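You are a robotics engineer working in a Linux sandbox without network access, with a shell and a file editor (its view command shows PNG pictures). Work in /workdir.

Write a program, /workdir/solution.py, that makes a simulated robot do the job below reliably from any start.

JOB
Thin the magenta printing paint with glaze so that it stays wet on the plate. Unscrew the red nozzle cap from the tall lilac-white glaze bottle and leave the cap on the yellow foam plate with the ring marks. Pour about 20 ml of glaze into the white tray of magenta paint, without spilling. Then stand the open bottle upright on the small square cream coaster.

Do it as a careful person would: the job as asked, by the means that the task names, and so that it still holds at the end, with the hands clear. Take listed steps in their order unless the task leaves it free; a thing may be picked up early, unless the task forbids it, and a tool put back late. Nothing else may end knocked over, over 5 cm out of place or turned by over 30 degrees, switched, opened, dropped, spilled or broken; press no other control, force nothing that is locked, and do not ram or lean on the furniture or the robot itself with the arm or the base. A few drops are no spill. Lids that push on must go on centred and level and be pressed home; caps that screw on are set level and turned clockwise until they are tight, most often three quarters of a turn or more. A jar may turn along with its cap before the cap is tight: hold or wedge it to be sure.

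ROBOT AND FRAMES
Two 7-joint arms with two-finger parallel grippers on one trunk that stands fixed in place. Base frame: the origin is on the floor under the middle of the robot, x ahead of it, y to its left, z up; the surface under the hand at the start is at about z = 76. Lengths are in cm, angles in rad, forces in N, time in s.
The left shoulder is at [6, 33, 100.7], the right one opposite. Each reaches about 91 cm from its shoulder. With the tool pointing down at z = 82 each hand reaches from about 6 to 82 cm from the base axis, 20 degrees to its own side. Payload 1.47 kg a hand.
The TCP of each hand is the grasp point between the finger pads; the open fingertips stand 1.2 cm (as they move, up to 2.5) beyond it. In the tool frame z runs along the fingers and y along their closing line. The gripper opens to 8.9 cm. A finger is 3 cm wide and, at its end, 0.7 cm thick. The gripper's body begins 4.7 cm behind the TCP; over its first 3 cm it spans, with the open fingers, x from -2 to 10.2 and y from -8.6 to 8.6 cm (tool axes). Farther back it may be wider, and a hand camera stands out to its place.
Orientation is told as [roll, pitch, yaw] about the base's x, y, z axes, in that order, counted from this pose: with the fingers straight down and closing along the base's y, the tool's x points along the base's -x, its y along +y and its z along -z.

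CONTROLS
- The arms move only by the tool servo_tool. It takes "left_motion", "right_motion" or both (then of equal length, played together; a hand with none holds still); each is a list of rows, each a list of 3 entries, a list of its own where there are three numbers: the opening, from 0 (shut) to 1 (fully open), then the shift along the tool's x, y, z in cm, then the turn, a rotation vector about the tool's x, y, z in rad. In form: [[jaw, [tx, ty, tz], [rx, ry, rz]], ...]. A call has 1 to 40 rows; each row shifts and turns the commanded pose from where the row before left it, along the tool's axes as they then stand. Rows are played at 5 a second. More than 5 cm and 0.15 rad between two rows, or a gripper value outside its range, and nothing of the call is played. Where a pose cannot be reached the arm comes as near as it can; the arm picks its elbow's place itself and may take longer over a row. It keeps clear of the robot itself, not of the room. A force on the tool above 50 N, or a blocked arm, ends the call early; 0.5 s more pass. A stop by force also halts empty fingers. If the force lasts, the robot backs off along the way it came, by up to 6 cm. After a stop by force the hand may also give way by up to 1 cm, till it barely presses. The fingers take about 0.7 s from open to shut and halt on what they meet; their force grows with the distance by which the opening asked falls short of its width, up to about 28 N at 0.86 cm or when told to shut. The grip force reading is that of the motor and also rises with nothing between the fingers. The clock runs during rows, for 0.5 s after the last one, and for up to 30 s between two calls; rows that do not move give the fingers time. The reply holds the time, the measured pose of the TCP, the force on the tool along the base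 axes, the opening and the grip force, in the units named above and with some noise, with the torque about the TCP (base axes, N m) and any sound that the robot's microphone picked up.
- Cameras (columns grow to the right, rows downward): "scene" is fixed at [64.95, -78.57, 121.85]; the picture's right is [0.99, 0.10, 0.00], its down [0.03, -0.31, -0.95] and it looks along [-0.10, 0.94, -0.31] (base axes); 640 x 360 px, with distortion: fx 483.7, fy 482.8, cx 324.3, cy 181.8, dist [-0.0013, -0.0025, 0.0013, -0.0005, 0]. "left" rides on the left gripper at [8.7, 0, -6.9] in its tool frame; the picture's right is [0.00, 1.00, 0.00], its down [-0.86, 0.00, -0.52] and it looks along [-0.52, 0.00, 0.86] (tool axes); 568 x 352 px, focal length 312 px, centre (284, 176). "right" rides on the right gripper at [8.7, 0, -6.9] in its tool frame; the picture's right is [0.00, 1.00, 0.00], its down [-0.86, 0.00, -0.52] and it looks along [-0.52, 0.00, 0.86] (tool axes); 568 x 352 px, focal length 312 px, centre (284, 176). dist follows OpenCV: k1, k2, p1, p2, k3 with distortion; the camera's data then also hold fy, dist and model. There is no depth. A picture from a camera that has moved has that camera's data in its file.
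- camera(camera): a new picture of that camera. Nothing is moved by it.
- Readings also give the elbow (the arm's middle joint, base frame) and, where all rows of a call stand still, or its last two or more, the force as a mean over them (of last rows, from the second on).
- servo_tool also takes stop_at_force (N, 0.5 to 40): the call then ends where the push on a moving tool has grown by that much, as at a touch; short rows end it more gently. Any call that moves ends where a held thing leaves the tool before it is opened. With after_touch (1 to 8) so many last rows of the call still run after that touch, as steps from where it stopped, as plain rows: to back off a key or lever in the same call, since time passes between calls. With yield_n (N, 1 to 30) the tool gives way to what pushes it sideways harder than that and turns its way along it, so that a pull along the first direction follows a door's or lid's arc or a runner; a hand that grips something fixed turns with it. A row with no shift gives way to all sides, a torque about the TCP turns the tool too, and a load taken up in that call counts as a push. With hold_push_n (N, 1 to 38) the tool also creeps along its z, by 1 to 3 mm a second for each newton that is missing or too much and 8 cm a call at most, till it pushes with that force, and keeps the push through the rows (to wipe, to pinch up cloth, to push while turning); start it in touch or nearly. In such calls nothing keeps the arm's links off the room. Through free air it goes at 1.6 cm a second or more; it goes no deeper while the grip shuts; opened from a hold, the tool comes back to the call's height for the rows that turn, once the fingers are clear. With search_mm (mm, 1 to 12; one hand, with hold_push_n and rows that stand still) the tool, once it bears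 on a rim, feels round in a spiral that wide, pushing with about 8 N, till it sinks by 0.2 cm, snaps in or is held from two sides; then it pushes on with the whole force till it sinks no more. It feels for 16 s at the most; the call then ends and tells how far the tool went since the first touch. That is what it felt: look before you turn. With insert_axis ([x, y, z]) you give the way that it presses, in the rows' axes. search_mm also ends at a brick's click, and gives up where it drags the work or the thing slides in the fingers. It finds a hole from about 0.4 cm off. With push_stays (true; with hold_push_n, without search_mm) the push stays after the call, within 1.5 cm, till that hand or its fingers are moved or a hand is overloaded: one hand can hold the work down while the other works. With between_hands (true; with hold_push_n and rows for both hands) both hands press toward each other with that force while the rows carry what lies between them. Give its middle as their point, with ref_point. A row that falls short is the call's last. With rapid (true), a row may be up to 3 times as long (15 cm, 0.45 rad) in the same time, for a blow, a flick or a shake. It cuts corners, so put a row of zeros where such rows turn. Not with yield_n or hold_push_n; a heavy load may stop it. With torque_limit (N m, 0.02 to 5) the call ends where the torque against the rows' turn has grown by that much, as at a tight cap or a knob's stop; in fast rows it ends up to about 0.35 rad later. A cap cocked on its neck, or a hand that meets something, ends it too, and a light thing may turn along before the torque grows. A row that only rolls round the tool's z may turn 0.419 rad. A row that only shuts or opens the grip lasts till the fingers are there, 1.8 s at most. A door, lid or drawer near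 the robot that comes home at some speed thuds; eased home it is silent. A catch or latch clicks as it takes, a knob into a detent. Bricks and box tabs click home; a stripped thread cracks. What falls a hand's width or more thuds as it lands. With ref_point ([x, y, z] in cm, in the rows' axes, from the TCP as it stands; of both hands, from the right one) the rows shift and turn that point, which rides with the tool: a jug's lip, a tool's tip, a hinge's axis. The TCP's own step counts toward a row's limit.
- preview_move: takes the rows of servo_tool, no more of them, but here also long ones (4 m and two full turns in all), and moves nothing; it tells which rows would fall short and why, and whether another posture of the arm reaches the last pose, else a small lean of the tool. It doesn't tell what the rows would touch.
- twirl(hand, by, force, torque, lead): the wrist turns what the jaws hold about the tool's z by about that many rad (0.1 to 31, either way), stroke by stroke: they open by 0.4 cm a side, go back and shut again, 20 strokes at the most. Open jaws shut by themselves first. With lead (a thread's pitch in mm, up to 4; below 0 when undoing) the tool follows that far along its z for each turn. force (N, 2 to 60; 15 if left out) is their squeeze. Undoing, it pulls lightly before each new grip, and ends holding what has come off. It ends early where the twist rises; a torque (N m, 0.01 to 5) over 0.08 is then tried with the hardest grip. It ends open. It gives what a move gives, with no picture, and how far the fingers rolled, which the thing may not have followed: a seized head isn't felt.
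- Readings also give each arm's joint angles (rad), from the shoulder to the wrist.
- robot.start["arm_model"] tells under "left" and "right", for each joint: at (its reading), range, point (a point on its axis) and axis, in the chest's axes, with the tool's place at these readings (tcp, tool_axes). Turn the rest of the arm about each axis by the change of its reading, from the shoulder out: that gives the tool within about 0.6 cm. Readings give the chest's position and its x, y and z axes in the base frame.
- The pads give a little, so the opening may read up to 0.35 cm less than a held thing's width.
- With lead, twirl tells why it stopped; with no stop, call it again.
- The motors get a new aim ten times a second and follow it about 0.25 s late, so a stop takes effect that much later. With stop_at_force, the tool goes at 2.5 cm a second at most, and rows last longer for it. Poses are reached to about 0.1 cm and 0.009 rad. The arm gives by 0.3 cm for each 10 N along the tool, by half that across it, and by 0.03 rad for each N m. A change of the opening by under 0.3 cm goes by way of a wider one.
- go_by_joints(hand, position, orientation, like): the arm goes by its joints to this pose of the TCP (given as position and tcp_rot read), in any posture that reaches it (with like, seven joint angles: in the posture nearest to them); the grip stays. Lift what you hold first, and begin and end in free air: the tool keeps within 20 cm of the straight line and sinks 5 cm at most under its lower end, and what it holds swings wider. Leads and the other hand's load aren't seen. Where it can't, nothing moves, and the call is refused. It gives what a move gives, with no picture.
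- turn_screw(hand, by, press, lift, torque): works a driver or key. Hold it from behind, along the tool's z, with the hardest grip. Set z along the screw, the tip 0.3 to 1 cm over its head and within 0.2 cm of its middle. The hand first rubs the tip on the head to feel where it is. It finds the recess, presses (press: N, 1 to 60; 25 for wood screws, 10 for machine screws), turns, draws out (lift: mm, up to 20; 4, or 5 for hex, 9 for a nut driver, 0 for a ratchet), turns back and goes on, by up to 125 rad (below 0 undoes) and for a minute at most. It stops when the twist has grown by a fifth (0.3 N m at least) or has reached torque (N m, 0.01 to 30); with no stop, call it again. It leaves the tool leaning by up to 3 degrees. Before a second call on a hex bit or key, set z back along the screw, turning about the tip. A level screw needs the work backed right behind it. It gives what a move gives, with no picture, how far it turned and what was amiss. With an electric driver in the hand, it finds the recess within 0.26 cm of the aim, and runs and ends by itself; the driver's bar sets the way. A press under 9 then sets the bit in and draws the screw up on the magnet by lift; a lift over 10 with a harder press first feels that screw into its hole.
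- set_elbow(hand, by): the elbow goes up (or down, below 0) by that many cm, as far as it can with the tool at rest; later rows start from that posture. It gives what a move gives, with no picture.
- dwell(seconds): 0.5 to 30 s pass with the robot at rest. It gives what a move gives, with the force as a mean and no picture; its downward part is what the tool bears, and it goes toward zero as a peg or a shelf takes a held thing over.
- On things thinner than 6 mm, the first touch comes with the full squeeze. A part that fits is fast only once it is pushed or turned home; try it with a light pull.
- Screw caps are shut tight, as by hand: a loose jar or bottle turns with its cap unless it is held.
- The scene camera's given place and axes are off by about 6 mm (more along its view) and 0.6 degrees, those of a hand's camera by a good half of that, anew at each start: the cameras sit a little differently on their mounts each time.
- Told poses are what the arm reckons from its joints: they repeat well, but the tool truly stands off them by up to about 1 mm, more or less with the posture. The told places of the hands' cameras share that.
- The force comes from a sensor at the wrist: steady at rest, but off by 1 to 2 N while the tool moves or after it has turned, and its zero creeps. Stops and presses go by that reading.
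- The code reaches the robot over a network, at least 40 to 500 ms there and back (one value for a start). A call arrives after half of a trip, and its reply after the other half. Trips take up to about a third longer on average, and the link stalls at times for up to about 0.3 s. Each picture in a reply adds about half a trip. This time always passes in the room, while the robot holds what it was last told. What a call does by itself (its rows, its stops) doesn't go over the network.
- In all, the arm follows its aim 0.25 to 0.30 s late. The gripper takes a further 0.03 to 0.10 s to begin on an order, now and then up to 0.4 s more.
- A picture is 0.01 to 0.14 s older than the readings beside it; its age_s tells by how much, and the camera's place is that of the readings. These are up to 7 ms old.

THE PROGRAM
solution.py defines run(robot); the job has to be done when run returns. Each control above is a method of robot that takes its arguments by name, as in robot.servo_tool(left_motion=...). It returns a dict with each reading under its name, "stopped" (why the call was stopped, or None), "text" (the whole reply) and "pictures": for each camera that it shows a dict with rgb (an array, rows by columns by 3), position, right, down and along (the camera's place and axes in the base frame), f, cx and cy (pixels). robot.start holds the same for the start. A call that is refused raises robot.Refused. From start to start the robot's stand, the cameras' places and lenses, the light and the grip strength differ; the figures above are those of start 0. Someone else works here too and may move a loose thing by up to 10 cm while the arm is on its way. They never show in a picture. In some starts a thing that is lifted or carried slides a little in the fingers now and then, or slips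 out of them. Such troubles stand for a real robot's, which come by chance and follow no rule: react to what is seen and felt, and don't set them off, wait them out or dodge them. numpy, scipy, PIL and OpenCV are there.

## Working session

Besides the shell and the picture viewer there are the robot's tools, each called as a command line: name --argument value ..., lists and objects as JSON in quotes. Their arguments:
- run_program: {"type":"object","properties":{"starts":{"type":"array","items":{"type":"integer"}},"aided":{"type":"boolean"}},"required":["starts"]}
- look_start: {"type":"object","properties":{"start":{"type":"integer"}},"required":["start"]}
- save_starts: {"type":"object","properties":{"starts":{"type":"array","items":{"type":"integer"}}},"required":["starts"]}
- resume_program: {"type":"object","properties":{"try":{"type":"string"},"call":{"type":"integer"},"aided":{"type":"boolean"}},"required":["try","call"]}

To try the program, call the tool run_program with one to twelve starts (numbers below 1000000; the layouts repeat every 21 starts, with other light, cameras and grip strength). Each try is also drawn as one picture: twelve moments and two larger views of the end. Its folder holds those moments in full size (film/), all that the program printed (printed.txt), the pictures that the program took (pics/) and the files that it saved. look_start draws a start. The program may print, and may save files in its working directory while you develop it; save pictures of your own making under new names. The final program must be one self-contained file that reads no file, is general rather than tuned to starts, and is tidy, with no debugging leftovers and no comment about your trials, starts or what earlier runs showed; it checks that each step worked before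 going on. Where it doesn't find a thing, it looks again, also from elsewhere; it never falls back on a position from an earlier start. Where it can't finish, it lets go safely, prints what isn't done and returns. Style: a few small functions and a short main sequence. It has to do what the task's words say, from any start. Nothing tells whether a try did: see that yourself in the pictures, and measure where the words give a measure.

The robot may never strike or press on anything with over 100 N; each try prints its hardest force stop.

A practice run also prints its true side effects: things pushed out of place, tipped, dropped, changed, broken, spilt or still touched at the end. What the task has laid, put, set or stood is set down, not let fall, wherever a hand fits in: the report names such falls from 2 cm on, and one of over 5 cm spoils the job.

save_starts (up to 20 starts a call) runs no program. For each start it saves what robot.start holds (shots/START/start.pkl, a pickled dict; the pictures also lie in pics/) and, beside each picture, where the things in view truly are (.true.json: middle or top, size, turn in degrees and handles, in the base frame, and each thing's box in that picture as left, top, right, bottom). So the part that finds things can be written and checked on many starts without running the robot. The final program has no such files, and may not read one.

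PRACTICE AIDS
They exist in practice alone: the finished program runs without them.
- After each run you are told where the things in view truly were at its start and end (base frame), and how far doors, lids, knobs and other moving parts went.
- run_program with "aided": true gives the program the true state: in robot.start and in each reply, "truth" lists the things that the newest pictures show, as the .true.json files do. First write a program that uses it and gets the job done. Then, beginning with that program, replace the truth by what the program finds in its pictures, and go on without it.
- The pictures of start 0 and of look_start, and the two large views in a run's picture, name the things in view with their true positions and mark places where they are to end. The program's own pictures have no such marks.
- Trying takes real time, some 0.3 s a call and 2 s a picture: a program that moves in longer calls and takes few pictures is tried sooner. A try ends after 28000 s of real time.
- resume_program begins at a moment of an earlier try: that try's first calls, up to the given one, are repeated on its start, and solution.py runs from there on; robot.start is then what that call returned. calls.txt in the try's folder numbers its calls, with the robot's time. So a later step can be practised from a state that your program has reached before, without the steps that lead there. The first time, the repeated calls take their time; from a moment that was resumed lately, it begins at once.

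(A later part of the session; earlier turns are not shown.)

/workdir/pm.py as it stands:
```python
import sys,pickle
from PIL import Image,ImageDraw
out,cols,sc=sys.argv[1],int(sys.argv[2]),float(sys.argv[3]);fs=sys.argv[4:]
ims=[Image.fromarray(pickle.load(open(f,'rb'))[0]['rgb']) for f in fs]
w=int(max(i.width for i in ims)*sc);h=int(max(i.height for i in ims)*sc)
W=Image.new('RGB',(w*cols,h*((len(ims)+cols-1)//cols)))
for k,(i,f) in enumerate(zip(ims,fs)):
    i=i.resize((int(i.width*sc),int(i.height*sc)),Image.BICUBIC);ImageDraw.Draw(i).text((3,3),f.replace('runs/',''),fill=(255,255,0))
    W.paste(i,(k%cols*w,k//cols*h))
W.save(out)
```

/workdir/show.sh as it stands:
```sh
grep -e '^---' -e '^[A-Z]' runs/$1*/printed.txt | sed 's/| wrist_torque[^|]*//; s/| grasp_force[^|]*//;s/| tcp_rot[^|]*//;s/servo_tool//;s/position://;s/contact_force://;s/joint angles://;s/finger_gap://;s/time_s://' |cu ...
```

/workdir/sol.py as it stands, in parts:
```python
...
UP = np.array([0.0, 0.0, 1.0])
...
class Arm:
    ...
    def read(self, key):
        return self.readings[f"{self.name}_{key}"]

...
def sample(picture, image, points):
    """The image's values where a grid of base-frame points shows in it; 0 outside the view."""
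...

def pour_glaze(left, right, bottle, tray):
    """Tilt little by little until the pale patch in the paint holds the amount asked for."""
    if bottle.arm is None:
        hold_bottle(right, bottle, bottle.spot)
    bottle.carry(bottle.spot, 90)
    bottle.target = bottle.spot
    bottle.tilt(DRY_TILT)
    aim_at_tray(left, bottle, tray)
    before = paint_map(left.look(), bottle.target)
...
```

run_program --starts '[6,7,14,20,21,32,15,35,36,37,38,39]' --aided true

```text
start 6: the program ran to its end; ended at 216 s after 170 calls; force stops 0; side effects: none; picture: runs/016_start6/film.png
truly, at the start (base frame, cm): glaze bottle middle [87.7, 3.3, 84.7], turned -86.0 degrees; paint tray middle [40.0, -8.0, 77.0], turned -90.0 degrees; blank pulpboard coaster middle [40.0, 15.0, 76.1], turned -90.0 degrees; paint tray middle [55.5, -23.5, 77.0], turned -88.0 degrees; craft foam plate middle [58.6, -1.2, 76.3], turned -90.0 degrees
truly, at the end (base frame, cm): glaze bottle middle [40.4, 15.8, 85.0], turned -153.0 degrees; paint tray middle [40.0, -8.0, 77.0], turned -90.0 degrees; blank pulpboard coaster middle [40.0, 15.0, 76.1], turned -90.0 degrees; craft foam plate middle [58.6, -1.2, 76.3], turned -90.0 degrees; nozzle cap middle [61.4, 4.2, 78.2], turned 35.0 degrees; paint tray middle [55.5, -23.5, 77.0], turned -88.0 degrees; gel printing plate middle [61.7, 29.5, 76.6], turned -90.0 degrees
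truly, parts that move: brayer roller turns from 0 (shut) to 360 (open) degrees: 0 at the start, 0 to 0 on the way, 0 at the end
Poured about 22 ml.
REAL 1110

start 7: the program ran to its end; ended at 228 s after 150 calls; force stops 0; side effects: none; picture: runs/016_start7/film.png
truly, at the start (base frame, cm): glaze bottle middle [87.7, -6.7, 84.7], turned -86.0 degrees; paint tray middle [40.0, -18.0, 77.0], turned -90.0 degrees; blank pulpboard coaster middle [40.0, 5.0, 76.1], turned -90.0 degrees; paint tray middle [55.5, -33.5, 77.0], turned -88.0 degrees; gel printing plate middle [61.7, 19.5, 76.6], turned -90.0 degrees; craft foam plate middle [58.6, -11.2, 76.3], turned -90.0 degrees
truly, at the end (base frame, cm): glaze bottle middle [40.4, 5.1, 85.0], turned -35.0 degrees; paint tray middle [40.0, -18.0, 77.0], turned -90.0 degrees; blank pulpboard coaster middle [40.0, 5.0, 76.1], turned -90.0 degrees; craft foam plate middle [58.6, -11.2, 76.3], turned -90.0 degrees; nozzle cap middle [61.6, -4.8, 78.2], turned 149.0 degrees; paint tray middle [55.5, -33.5, 77.0], turned -88.0 degrees; gel printing plate middle [61.7, 19.5, 76.6], turned -90.0 degrees; paper sheet middle [62.2, 49.5, 76.0], its own corners [[51.2, 63.2, 76.0], [51.7, 35.4, 76.0], [73.2, 35.7, 76.0], [72.8, 63.6, 76.0]], 100% lying open
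Poured about 25 ml.
REAL 1171

start 14: the program ran to its end; ended at 172 s after 135 calls; force stops 0; side effects: none; picture: runs/016_start14/film.png
truly, at the start (base frame, cm): glaze bottle middle [87.7, -1.7, 84.7], turned -86.0 degrees; paint tray middle [40.0, -13.0, 77.0], turned -90.0 degrees; blank pulpboard coaster middle [40.0, 10.0, 76.1], turned -90.0 degrees
truly, at the end (base frame, cm): glaze bottle middle [40.3, 11.1, 85.0], turned -35.0 degrees; paint tray middle [40.0, -13.0, 77.0], turned -90.0 degrees; blank pulpboard coaster middle [40.0, 10.0, 76.1], turned -90.0 degrees; craft foam plate middle [58.6, -6.2, 76.3], turned -90.0 degrees; nozzle cap middle [61.0, 0.0, 78.2], turned 150.0 degrees; paint tray middle [55.5, -28.5, 77.0], turned -88.0 degrees; gel printing plate middle [61.7, 24.5, 76.6], turned -90.0 degrees
Poured about 20 ml.
REAL 1003

start 20: the program ran to its end; ended at 174 s after 135 calls; force stops 0; side effects: none; picture: runs/016_start20/film.png
truly, at the start (base frame, cm): glaze bottle middle [87.7, -1.7, 84.7], turned -86.0 degrees; paint tray middle [40.0, -13.0, 77.0], turned -90.0 degrees; blank pulpboard coaster middle [40.0, 10.0, 76.1], turned -90.0 degrees; paint tray middle [55.5, -28.5, 77.0], turned -88.0 degrees; gel printing plate middle [61.7, 24.5, 76.6], turned -90.0 degrees; craft foam plate middle [58.6, -6.2, 76.3], turned -90.0 degrees
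truly, at the end (base frame, cm): glaze bottle middle [40.1, 9.6, 85.0], turned -30.0 degrees; paint tray middle [40.0, -13.0, 77.0], turned -90.0 degrees; blank pulpboard coaster middle [40.0, 10.0, 76.1], turned -90.0 degrees; craft foam plate middle [58.6, -6.2, 76.3], turned -90.0 degrees; nozzle cap middle [61.9, -0.6, 78.2], turned 151.0 degrees; paint tray middle [55.5, -28.5, 77.0], turned -88.0 degrees; gel printing plate middle [61.7, 24.5, 76.6], turned -90.0 degrees
Poured about 22 ml.
REAL 1026

start 21: the program ran to its end; ended at 178 s after 140 calls; force stops 0; side effects: none; picture: runs/016_start21/film.png
truly, at the start (base frame, cm): glaze bottle middle [87.7, 3.3, 84.7], turned -86.0 degrees; paint tray middle [40.0, -8.0, 77.0], turned -90.0 degrees; blank pulpboard coaster middle [40.0, 15.0, 76.1], turned -90.0 degrees; paint tray middle [55.5, -23.5, 77.0], turned -88.0 degrees
truly, at the end (base frame, cm): glaze bottle middle [41.0, 14.7, 85.0], turned -146.0 degrees; paint tray middle [40.0, -8.0, 77.0], turned -90.0 degrees; blank pulpboard coaster middle [40.0, 15.0, 76.1], turned -90.0 degrees; craft foam plate middle [58.6, -1.2, 76.3], turned -90.0 degrees; nozzle cap middle [62.0, 1.9, 78.2], turned 34.0 degrees; paint tray middle [55.5, -23.5, 77.0], turned -88.0 degrees; gel printing plate middle [61.7, 29.5, 76.6], turned -90.0 degrees
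Poured about 22 ml.
REAL 970

start 32: the program ran to its end; ended at 150 s after 137 calls; force stops 0; side effects: none; picture: runs/016_start32/film.png
truly, at the start (base frame, cm): glaze bottle middle [87.7, -1.7, 84.7], turned -86.0 degrees; paint tray middle [40.0, -13.0, 77.0], turned -90.0 degrees; blank pulpboard coaster middle [40.0, 10.0, 76.1], turned -90.0 degrees; paint tray middle [55.5, -28.5, 77.0], turned -88.0 degrees; craft foam plate middle [58.6, -6.2, 76.3], turned -90.0 degrees; gel printing plate middle [61.7, 24.5, 76.6], turned -90.0 degrees
truly, at the end (base frame, cm): glaze bottle middle [40.3, 10.0, 85.0], turned -33.0 degrees; paint tray middle [40.0, -13.0, 77.0], turned -90.0 degrees; blank pulpboard coaster middle [40.0, 10.0, 76.1], turned -90.0 degrees; craft foam plate middle [58.6, -6.2, 76.3], turned -90.0 degrees; nozzle cap middle [61.9, -1.1, 78.2], turned 152.0 degrees; paint tray middle [55.5, -28.5, 77.0], turned -88.0 degrees; gel printing plate middle [61.7, 24.5, 76.6], turned -90.0 degrees
Poured about 22 ml.
REAL 924

start 15: the program ran to its end; ended at 170 s after 133 calls; force stops 0; side effects: none; picture: runs/016_start15/film.png
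truly, at the start (base frame, cm): glaze bottle middle [87.7, -1.7, 84.7], turned -86.0 degrees; paint tray middle [40.0, -13.0, 77.0], turned -90.0 degrees; blank pulpboard coaster middle [40.0, 10.0, 76.1], turned -90.0 degrees; craft foam plate middle [58.6, -6.2, 76.3], turned -90.0 degrees; paint tray middle [55.5, -28.5, 77.0], turned -88.0 degrees; gel printing plate middle [61.7, 24.5, 76.6], turned -90.0 degrees
truly, at the end (base frame, cm): glaze bottle middle [40.4, 10.2, 85.0], turned -35.0 degrees; paint tray middle [40.0, -13.0, 77.0], turned -90.0 degrees; blank pulpboard coaster middle [40.0, 10.0, 76.1], turned -90.0 degrees; craft foam plate middle [58.6, -6.2, 76.3], turned -90.0 degrees; nozzle cap middle [61.4, 0.0, 78.2], turned 148.0 degrees; paint tray middle [55.5, -28.5, 77.0], turned -88.0 degrees; gel printing plate middle [61.7, 24.5, 76.6], turned -90.0 degrees
Poured about 21 ml.
REAL 915

start 35: the program ran to its end; ended at 172 s after 135 calls; force stops 0; side effects: none; picture: runs/016_start35/film.png
truly, at the start (base frame, cm): glaze bottle middle [87.7, -1.7, 84.7], turned -86.0 degrees; paint tray middle [40.0, -13.0, 77.0], turned -90.0 degrees; blank pulpboard coaster middle [40.0, 10.0, 76.1], turned -90.0 degrees; gel printing plate middle [61.7, 24.5, 76.6], turned -90.0 degrees; craft foam plate middle [58.6, -6.2, 76.3], turned -90.0 degrees
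truly, at the end (base frame, cm): glaze bottle middle [40.4, 9.8, 85.0], turned -30.0 degrees; paint tray middle [40.0, -13.0, 77.0], turned -90.0 degrees; blank pulpboard coaster middle [40.0, 10.0, 76.1], turned -90.0 degrees; craft foam plate middle [58.6, -6.2, 76.3], turned -90.0 degrees; nozzle cap middle [61.5, 0.0, 78.2], turned 151.0 degrees; paint tray middle [55.5, -28.5, 77.0], turned -88.0 degrees; gel printing plate middle [61.7, 24.5, 76.6], turned -90.0 degrees
Poured about 20 ml.
REAL 998

start 36: the program ran to its end; ended at 147 s after 135 calls; force stops 0; side effects: none; picture: runs/016_start36/film.png
truly, at the start (base frame, cm): glaze bottle middle [87.7, -1.7, 84.7], turned -86.0 degrees; paint tray middle [40.0, -13.0, 77.0], turned -90.0 degrees; blank pulpboard coaster middle [40.0, 10.0, 76.1], turned -90.0 degrees; gel printing plate middle [61.7, 24.5, 76.6], turned -90.0 degrees; paint tray middle [55.5, -28.5, 77.0], turned -88.0 degrees
truly, at the end (base frame, cm): glaze bottle middle [40.1, 10.7, 85.0], turned -35.0 degrees; paint tray middle [40.0, -13.0, 77.0], turned -90.0 degrees; blank pulpboard coaster middle [40.0, 10.0, 76.1], turned -90.0 degrees; craft foam plate middle [58.6, -6.2, 76.3], turned -90.0 degrees; nozzle cap middle [61.4, 0.1, 78.2], turned 149.0 degrees; paint tray middle [55.5, -28.5, 77.0], turned -88.0 degrees; gel printing plate middle [61.7, 24.5, 76.6], turned -90.0 degrees
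Poured about 21 ml.
REAL 945

start 37: the program ran to its end; ended at 147 s after 135 calls; force stops 0; side effects: none; picture: runs/016_start37/film.png
truly, at the start (base frame, cm): glaze bottle middle [87.7, -1.7, 84.7], turned -86.0 degrees; paint tray middle [40.0, -13.0, 77.0], turned -90.0 degrees; blank pulpboard coaster middle [40.0, 10.0, 76.1], turned -90.0 degrees; paint tray middle [55.5, -28.5, 77.0], turned -88.0 degrees; craft foam plate middle [58.6, -6.2, 76.3], turned -90.0 degrees
truly, at the end (base frame, cm): glaze bottle middle [40.7, 10.3, 85.0], turned -35.0 degrees; paint tray middle [40.0, -13.0, 77.0], turned -90.0 degrees; blank pulpboard coaster middle [40.0, 10.0, 76.1], turned -90.0 degrees; craft foam plate middle [58.6, -6.2, 76.3], turned -90.0 degrees; nozzle cap middle [61.5, 0.0, 78.2], turned 154.0 degrees; paint tray middle [55.5, -28.5, 77.0], turned -88.0 degrees; gel printing plate middle [61.7, 24.5, 76.6], turned -90.0 degrees
Poured about 21 ml.
REAL 936

start 38: the program ran to its end; ended at 179 s after 133 calls; force stops 0; side effects: none; picture: runs/016_start38/film.png
truly, at the start (base frame, cm): glaze bottle middle [87.7, -1.7, 84.7], turned -86.0 degrees; paint tray middle [40.0, -13.0, 77.0], turned -90.0 degrees; blank pulpboard coaster middle [40.0, 10.0, 76.1], turned -90.0 degrees; paint tray middle [55.5, -28.5, 77.0], turned -88.0 degrees; craft foam plate middle [58.6, -6.2, 76.3], turned -90.0 degrees
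truly, at the end (base frame, cm): glaze bottle middle [40.0, 9.8, 85.0], turned -29.0 degrees; paint tray middle [40.0, -13.0, 77.0], turned -90.0 degrees; blank pulpboard coaster middle [40.0, 10.0, 76.1], turned -90.0 degrees; craft foam plate middle [58.6, -6.2, 76.3], turned -90.0 degrees; nozzle cap middle [61.9, 0.0, 78.2], turned 152.0 degrees; paint tray middle [55.5, -28.5, 77.0], turned -88.0 degrees; gel printing plate middle [61.7, 24.5, 76.6], turned -90.0 degrees
Poured about 19 ml.
REAL 1090

start 39: the program ran to its end; ended at 169 s after 133 calls; force stops 0; side effects: none; picture: runs/016_start39/film.png
truly, at the start (base frame, cm): glaze bottle middle [87.7, -1.7, 84.7], turned -86.0 degrees; paint tray middle [40.0, -13.0, 77.0], turned -90.0 degrees; blank pulpboard coaster middle [40.0, 10.0, 76.1], turned -90.0 degrees; paint tray middle [55.5, -28.5, 77.0], turned -88.0 degrees; gel printing plate middle [61.7, 24.5, 76.6], turned -90.0 degrees; craft foam plate middle [58.6, -6.2, 76.3], turned -90.0 degrees
truly, at the end (base frame, cm): glaze bottle middle [40.1, 10.1, 85.0], turned -32.0 degrees; paint tray middle [40.0, -13.0, 77.0], turned -90.0 degrees; blank pulpboard coaster middle [40.0, 10.0, 76.1], turned -90.0 degrees; craft foam plate middle [58.6, -6.2, 76.3], turned -90.0 degrees; nozzle cap middle [62.0, -1.2, 78.2], turned 150.0 degrees; paint tray middle [55.5, -28.5, 77.0], turned -88.0 degrees; gel printing plate middle [61.7, 24.5, 76.6], turned -90.0 degrees
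Poured about 21 ml.
REAL 968
```

```bash
cd /workdir && cat > tr.py <<'EOF'
import sys,glob,re
for d in sorted(glob.glob(sys.argv[1])):
    L=open(d+'/log.txt').read().split('\n'); out=[];t=0;a=0;last=None;fits=[]
    for l in L:
        m=re.match(r'(\d+) \[\d+\] \S*tilt right ([\d.]+)',l)
        if m:t=float(m[2])
        m=re.match(r"(\d+) .*LOOK left \[\('glaze bottle', \[.*?\], (\d+)\)",l)
        if m:a=m[2];n=int(m[1])
        if 'glaze_poured' in l:
            v=float(l.split()[-1]); out.append((t,a,v)); last=n
        if '  slide' in l: fits.append(float(l.split('fit ')[1][:4]))
    k=next(i for i,o in enumerate(out) if o[2]>0)-1
    print(d[5:],'minfit',min(fits),' '.join('%.1fs/%s/%.1f'%(t-out[k][0],a,v) for t,a,v in out[k:]),file=sys.stderr)
    print('%s/%03d_left.pkl'%(d,last))
EOF
python3 pm.py /tmp/a.png 3 1.0 $(python3 tr.py 'runs/016_*'); for d in runs/016_*; do echo $d $(grep "  slide" $d/log.txt | sed 's/].*//;s/.* \([-0-9.]*[0-9.]\) *$/\1/' | uniq | tr '\n' ' '); done; grep -h "left the tool\|heard" runs/016_*/log.txt | cut -c1-100,150-300; grep -c pick_up runs/016_*/log.txt | grep -v :0
```

```text
runs/016_start14 0. 0.1 0. 0.1 0. 0.1 0. 0.1 -0.8 -0.9 -0.8 -1. -0.9 -0.8 -0.7 -0.6
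runs/016_start15 0. 0.1 0. 0.1 0. 0.1 0. 0.1 0. -0.1 -0.2 0. -0.3 -0.2 -0.4 -0.2 -0.3 -0.7 -0.4 -0.5
runs/016_start20 0. 0.1 0. 0.1 0. 0.1 0. 0.1 0. -0.1 0. 0.2 -0.1 0. -0.1 0. -0.1 0.
runs/016_start21 0. -0.1 0. -0.1 0. -0.1 0. -0.1 0. -0.2 -0.1 -0.3 -0.1 -0.3 0.
runs/016_start32 0. -0.1 0. 0.1 0. 0.1 -0.1 0.1 0. -0.2 -0.1 0. 0.1 0.
runs/016_start35 0. -0.1 0.1 0. 0.1 0. 0.2 0. 0.1 0. -0.1 0. 0.1 0. -0.1 0. 0.1 0. 0.1
runs/016_start36 0. -0.1 0. -0.1 0. -0.1 0.1 0. -0.6 -0.8 -0.7 -0.9 -0.8 -0.6
runs/016_start37 0. 0.1 -0.3 -0.4 0. 0.1 0. 0.1 0.5 -0.1 0.7 0. 0.1 0.2 0.1
runs/016_start38 0. -0.1 0. -0.1 0.1 -0.1 0. -0.1 0. 0.2 0. 0.1 -0.1 0.1 0.
runs/016_start39 0. 0.1 0. 0.1 0. 0.1 0. 0.1 -0.3 -0.2 0. -0.1 0.2 0.
runs/016_start6 0. -3.8 0. -3.4 0. -0.1 0. -0.1 0. -0.1 0. -0.1 -0.2 -0.4 -0.3 -0.4 -0.1 -0.2 -0.1
runs/016_start7 0. 0.1 -4. 0. -0.4 -0.3 -0.4 -0.3 -0.4 -0.5 -0.4 0. -0.2 -0.1 -0.2 -0.3 -0.2 0. 0.1 -0.1016_start14 minfit 0.28 0.0s/79/0.0 1.7s/81/0.9 3.1s/81/2.5 4.3s/83/5.0 5.6s/83/9.7 6.9s/82/14.4 8.2s/82/17.7 10.4s/50/19.8
016_start15 minfit 0.32 0.0s/79/0.0 1.6s/81/1.1 2.9s/82/3.3 4.1s/83/4.9 5.4s/84/8.5 6.6s/83/15.5 8.9s/50/21.0
016_start20 minfit 0.29 0.0s/80/0.0 1.7s/81/1.1 3.0s/82/3.4 4.4s/83/6.5 5.7s/82/11.5 7.0s/83/15.3 8.5s/83/19.8 10.8s/50/22.3
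016_start21 minfit 0.33 0.0s/80/0.0 1.6s/81/1.3 2.9s/82/3.3 4.1s/83/6.4 5.3s/83/10.0 6.6s/83/14.6 7.9s/83/19.1 10.2s/50/21.8
016_start32 minfit 0.26 0.0s/80/0.0 1.1s/81/0.8 2.0s/82/1.9 3.0s/83/4.3 3.9s/83/7.2 4.8s/83/11.6 5.8s/83/15.8 6.7s/83/19.0 8.6s/50/21.7
016_start35 minfit 0.29 0.0s/79/0.0 1.7s/81/0.7 3.0s/82/3.0 4.3s/82/6.1 5.7s/82/8.9 7.0s/83/13.0 8.3s/83/17.4 10.6s/50/20.2
016_start36 minfit 0.29 0.0s/80/0.0 1.1s/81/0.6 2.2s/82/2.5 3.1s/82/4.2 4.0s/84/7.2 5.0s/84/12.7 5.9s/84/17.3 7.8s/50/21.4
016_start37 minfit 0.32 0.0s/79/0.0 1.1s/81/0.4 2.0s/82/3.0 3.0s/82/4.7 3.9s/83/7.2 4.8s/83/11.2 5.7s/83/16.3 7.8s/50/21.1
016_start38 minfit 0.29 0.0s/79/0.0 1.8s/81/1.2 3.3s/82/3.5 4.7s/82/6.2 6.1s/83/10.1 7.5s/82/15.6 9.9s/50/19.2
016_start39 minfit 0.29 0.0s/79/0.0 1.6s/81/1.3 2.9s/82/3.2 4.1s/83/5.7 5.4s/84/11.0 6.7s/83/17.1 9.0s/50/21.1
016_start6 minfit 0.31 0.0s/79/0.0 1.6s/81/1.1 3.0s/81/2.9 4.3s/82/5.3 5.5s/83/8.7 6.8s/83/13.3 8.0s/83/18.5 10.3s/50/22.3
016_start7 minfit 0.27 0.0s/80/0.0 2.5s/81/2.3 4.3s/81/4.7 6.1s/82/7.0 7.9s/83/12.2 9.7s/83/20.9 12.5s/50/24.7
```

View /tmp/a.png

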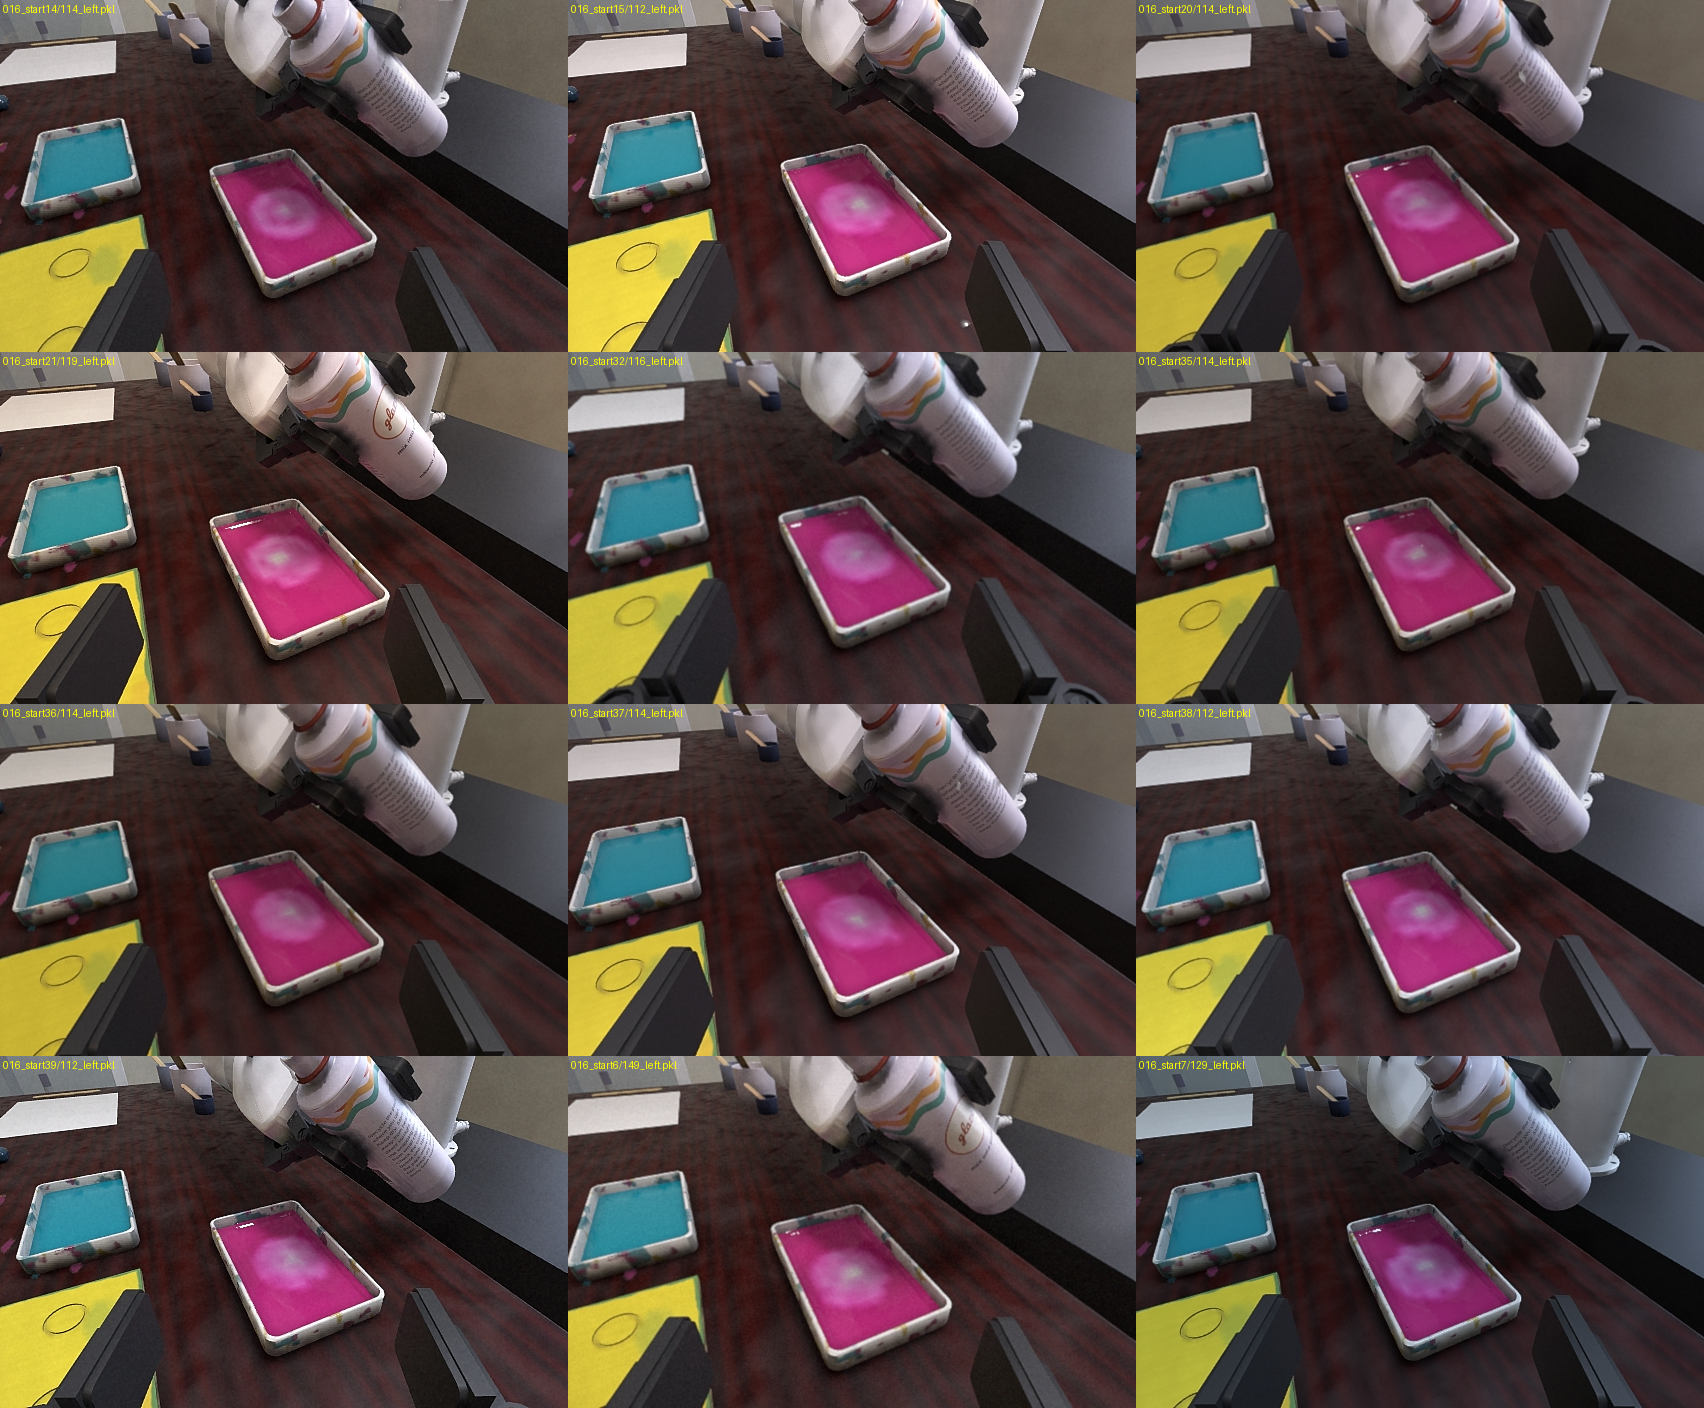

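```bash
cd /workdir && cat lv.py | head -50; cat > lv2.py <<'EOF'
import glob,pickle,re,sys,numpy as np,cv2
from sol import *
np.set_printoptions(precision=3,suppress=True,linewidth=200)
for d in sorted(glob.glob(sys.argv[1])):
    P=[pickle.load(open(f,'rb')) for f in sorted(glob.glob(d+'/*_left.pkl'))]
    P=[x for x in P if x[2].endswith('pour_glaze')]
    if not P: continue
    c=np.array([x['centre'] for x in P[0][1] if x['name']=='paint tray' and x['centre'][0]<50][0]); c[2]=76
    res=[]
    for wall in ('far','xm','xp'):
        z=np.arange(-.3,1.75,.02)
        u=np.arange(-3,3,.05) if wall=='far' else np.arange(-5,5,.05)
        base={'far':np.stack([u,0*u-6.9,0*u],-1),'xm':np.stack([0*u-4.15,u,0*u],-1),'xp':np.stack([0*u+4.15,u,0*u],-1)}[wall]
        pts=c+base+z[:,None,None]*UP
        h=[]
        for p in (P[0][0],P[-1][0]):
            im=p['rgb'].astype(np.float32); m=np.median(sample(p,im[...,0]-im[...,1],pts),1)
            g=-np.gradient(m); k=g.argmax(); w=np.clip(g-.4*g.max(),0,None)*(abs(z-z[k])<.3); h.append((w*z).sum()/w.sum())
        res.append((round(h[0],2),round(h[1]-h[0],3)))
    print(d,res[:2],open(d+'/printed.txt').read().replace('\n',' ')[:90])
EOF
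python3 lv2.py 'runs/01[36]_*' | sed 's/np.float64//g'
python3 - <<'EOF'
import glob,re,numpy as np
from scipy.stats import trim_mean
G=[]
for d in sorted(glob.glob('/workdir/runs/013_*')):
    W=re.findall(r'WEIGH (\[\[.*?\]\])',open(d+'/log.txt').read(),re.S)
    if len(W)<2: continue
    w=[]
    for x in W:
        F=np.array(re.sub(r'[\[\]]',' ',x).split(),float).reshape(3,-1); w.append(trim_mean(F[2]*.75+F[1]*.25-F[0],.2))
    G.append((w[0]-w[1])/.00981); print(d[-8:],np.round(w,3),round(G[-1],1))
print(np.mean(G),np.std(G)/np.sqrt(len(G)-1))
EOF
```

```text
import pickle,numpy as np,cv2,sys
from scipy.ndimage import map_coordinates
np.set_printoptions(precision=3,suppress=True,linewidth=170)
def proj(p,X):
    d=X-p['position'];z=d@p['along'];return p['cx']+p['f']*(d@p['right'])/z,p['cy']+p['f']*(d@p['down'])/z
def wall(p,a,b,zs):
    s=np.linspace(0,1,120);X=np.array(a)+s[None,:,None]*(np.array(b)-a)+zs[:,None,None]*np.array([0,0,1.])
    u,v=proj(p,X);return np.stack([map_coordinates(p['rgb'][...,c].astype(float),[v,u],order=1) for c in range(3)],-1)
def lev(w,zs):
    m=(w[...,0]-w[...,1]);lo=np.median(m[(zs>-0.25)&(zs<-0.05)],0);k=np.argmax((m<0.55*lo)&(zs[:,None]>-0.05),0);return zs[k]
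if __name__=='__main__':
  zs=np.arange(-0.4,2.4,0.005);ty=float(sys.argv[2]);rows=[]
  for t in sys.argv[3:]:
    p=pickle.load(open(f'{sys.argv[1]}/{t}.pkl','rb'))[0]
    A=wall(p,[43.3,ty-7,76],[36.7,ty-7,76],zs);B=wall(p,[35.75,ty-6,76],[35.75,ty+5,76],zs)
    print(t.ljust(7),np.median(lev(A,zs).reshape(6,-1),1),np.median(lev(B,zs).reshape(8,-1),1))
    rows.append(np.hstack([cv2.resize(A[::-1],(400,100)),cv2.resize(B[::-1],(660,100))]))
  cv2.imwrite('pics/z.png',np.vstack(rows)[...,::-1]*1.4)
runs/013_start10 [((1.57), (0.046)), ((1.0), (-0.148))] WEIGH 2.499 +- 0.232 Poured about 22 ml. WEIGH 2.573 +- 0.040 GRAMS -7.5 REAL 1102 
runs/013_start12 [((0.64), (0.078)), ((0.56), (0.062))] WEIGH 2.759 +- 0.038 Poured about 22 ml. WEIGH 2.540 +- 0.025 GRAMS 22.2 REAL 1340 
runs/013_start13 [((0.68), (0.082)), ((0.67), (0.026))] WEIGH 2.738 +- 0.028 Poured about 22 ml. WEIGH 2.356 +- 0.113 GRAMS 39.0 REAL 1163 
runs/013_start14 [((0.22), (0.042)), ((0.06), (-0.036))] WEIGH 2.714 +- 0.029 Poured about 20 ml. WEIGH 2.467 +- 0.136 GRAMS 25.3 Stopped: the bott
runs/013_start15 [((0.7), (0.042)), ((0.5), (0.076))] WEIGH 2.736 +- 0.034 Poured about 21 ml. WEIGH 2.490 +- 0.042 GRAMS 25.1 REAL 1258 
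runs/013_start16 [((1.13), (0.163)), ((1.1), (0.082))] WEIGH 2.740 +- 0.070 Poured about 23 ml. WEIGH 2.537 +- 0.051 GRAMS 20.7 REAL 1115 
runs/013_start17 [((0.82), (0.095)), ((0.86), (0.058))] WEIGH 2.760 +- 0.052 Poured about 20 ml. WEIGH 2.601 +- 0.037 GRAMS 16.2 REAL 1231 
runs/013_start18 [((1.04), (0.106)), ((1.5), (-0.001))] WEIGH 2.755 +- 0.030 Poured about 22 ml. WEIGH 2.603 +- 0.023 GRAMS 15.4 REAL 1212 
runs/013_start19 [((0.68), (0.065)), ((0.53), (0.022))] WEIGH 2.733 +- 0.040 Poured about 22 ml. WEIGH 2.584 +- 0.022 GRAMS 15.2 REAL 1260 
runs/013_start20 [((1.2), (0.121)), ((0.93), (-0.034))] WEIGH 2.712 +- 0.028 Poured about 20 ml. WEIGH 2.607 +- 0.075 GRAMS 10.7 Stopped: the bott
runs/013_start7 [((0.74), (0.017)), ((0.21), (0.093))] WEIGH 2.708 +- 0.091 Poured about 19 ml. WEIGH 2.391 +- 0.229 GRAMS 32.4 REAL 1413 
runs/016_start14 [((0.26), (0.052)), ((0.1), (-0.031))] Poured about 20 ml. REAL 1003 
runs/016_start15 [((0.71), (0.026)), ((0.5), (0.036))] Poured about 21 ml. REAL 915 
runs/016_start20 [((1.19), (0.154)), ((0.86), (0.055))] Poured about 22 ml. REAL 1026 
runs/016_start21 [((1.42), (0.098)), ((-0.02), (-0.027))] Poured about 22 ml. REAL 970 
runs/016_start32 [((1.06), (0.125)), ((0.87), (0.056))] Poured about 22 ml. REAL 924 
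runs/016_start35 [((0.95), (0.084)), ((0.46), (-0.007))] Poured about 20 ml. REAL 998 
runs/016_start36 [((0.86), (0.062)), ((0.62), (0.021))] Poured about 21 ml. REAL 945 
runs/016_start37 [((1.07), (0.032)), ((0.12), (0.028))] Poured about 21 ml. REAL 936 
runs/016_start38 [((1.0), (0.095)), ((1.11), (0.058))] Poured about 19 ml. REAL 1090 
runs/016_start39 [((1.04), (0.04)), ((0.81), (-0.027))] Poured about 21 ml. REAL 968 
runs/016_start6 [((0.45), (0.04)), ((-0.05), (0.048))] Poured about 22 ml. REAL 1110 
runs/016_start7 [((0.72), (0.091)), ((0.26), (0.031))] Poured about 25 ml. REAL 1171 
_start10 [2.7   2.569] 13.3
_start12 [2.771 2.543] 23.2
_start13 [2.732 2.514] 22.2
_start14 [2.73  2.598] 13.4
_start15 [2.747 2.509] 24.3
_start16 [2.777 2.542] 24.0
_start17 [2.762 2.616] 14.9
_start18 [2.78 2.61] 17.4
_start19 [2.749 2.584] 16.8
_start20 [2.707 2.666] 4.2
3_start7 [2.786 2.603] 18.6
17.475210823834676 1.818956204325905/workdir/lv2.py:18: RuntimeWarning: invalid value encountered in scalar divide
  g=-np.gradient(m); k=g.argmax(); w=np.clip(g-.4*g.max(),0,None)*(abs(z-z[k])<.3); h.append((w*z).sum()/w.sum())
```

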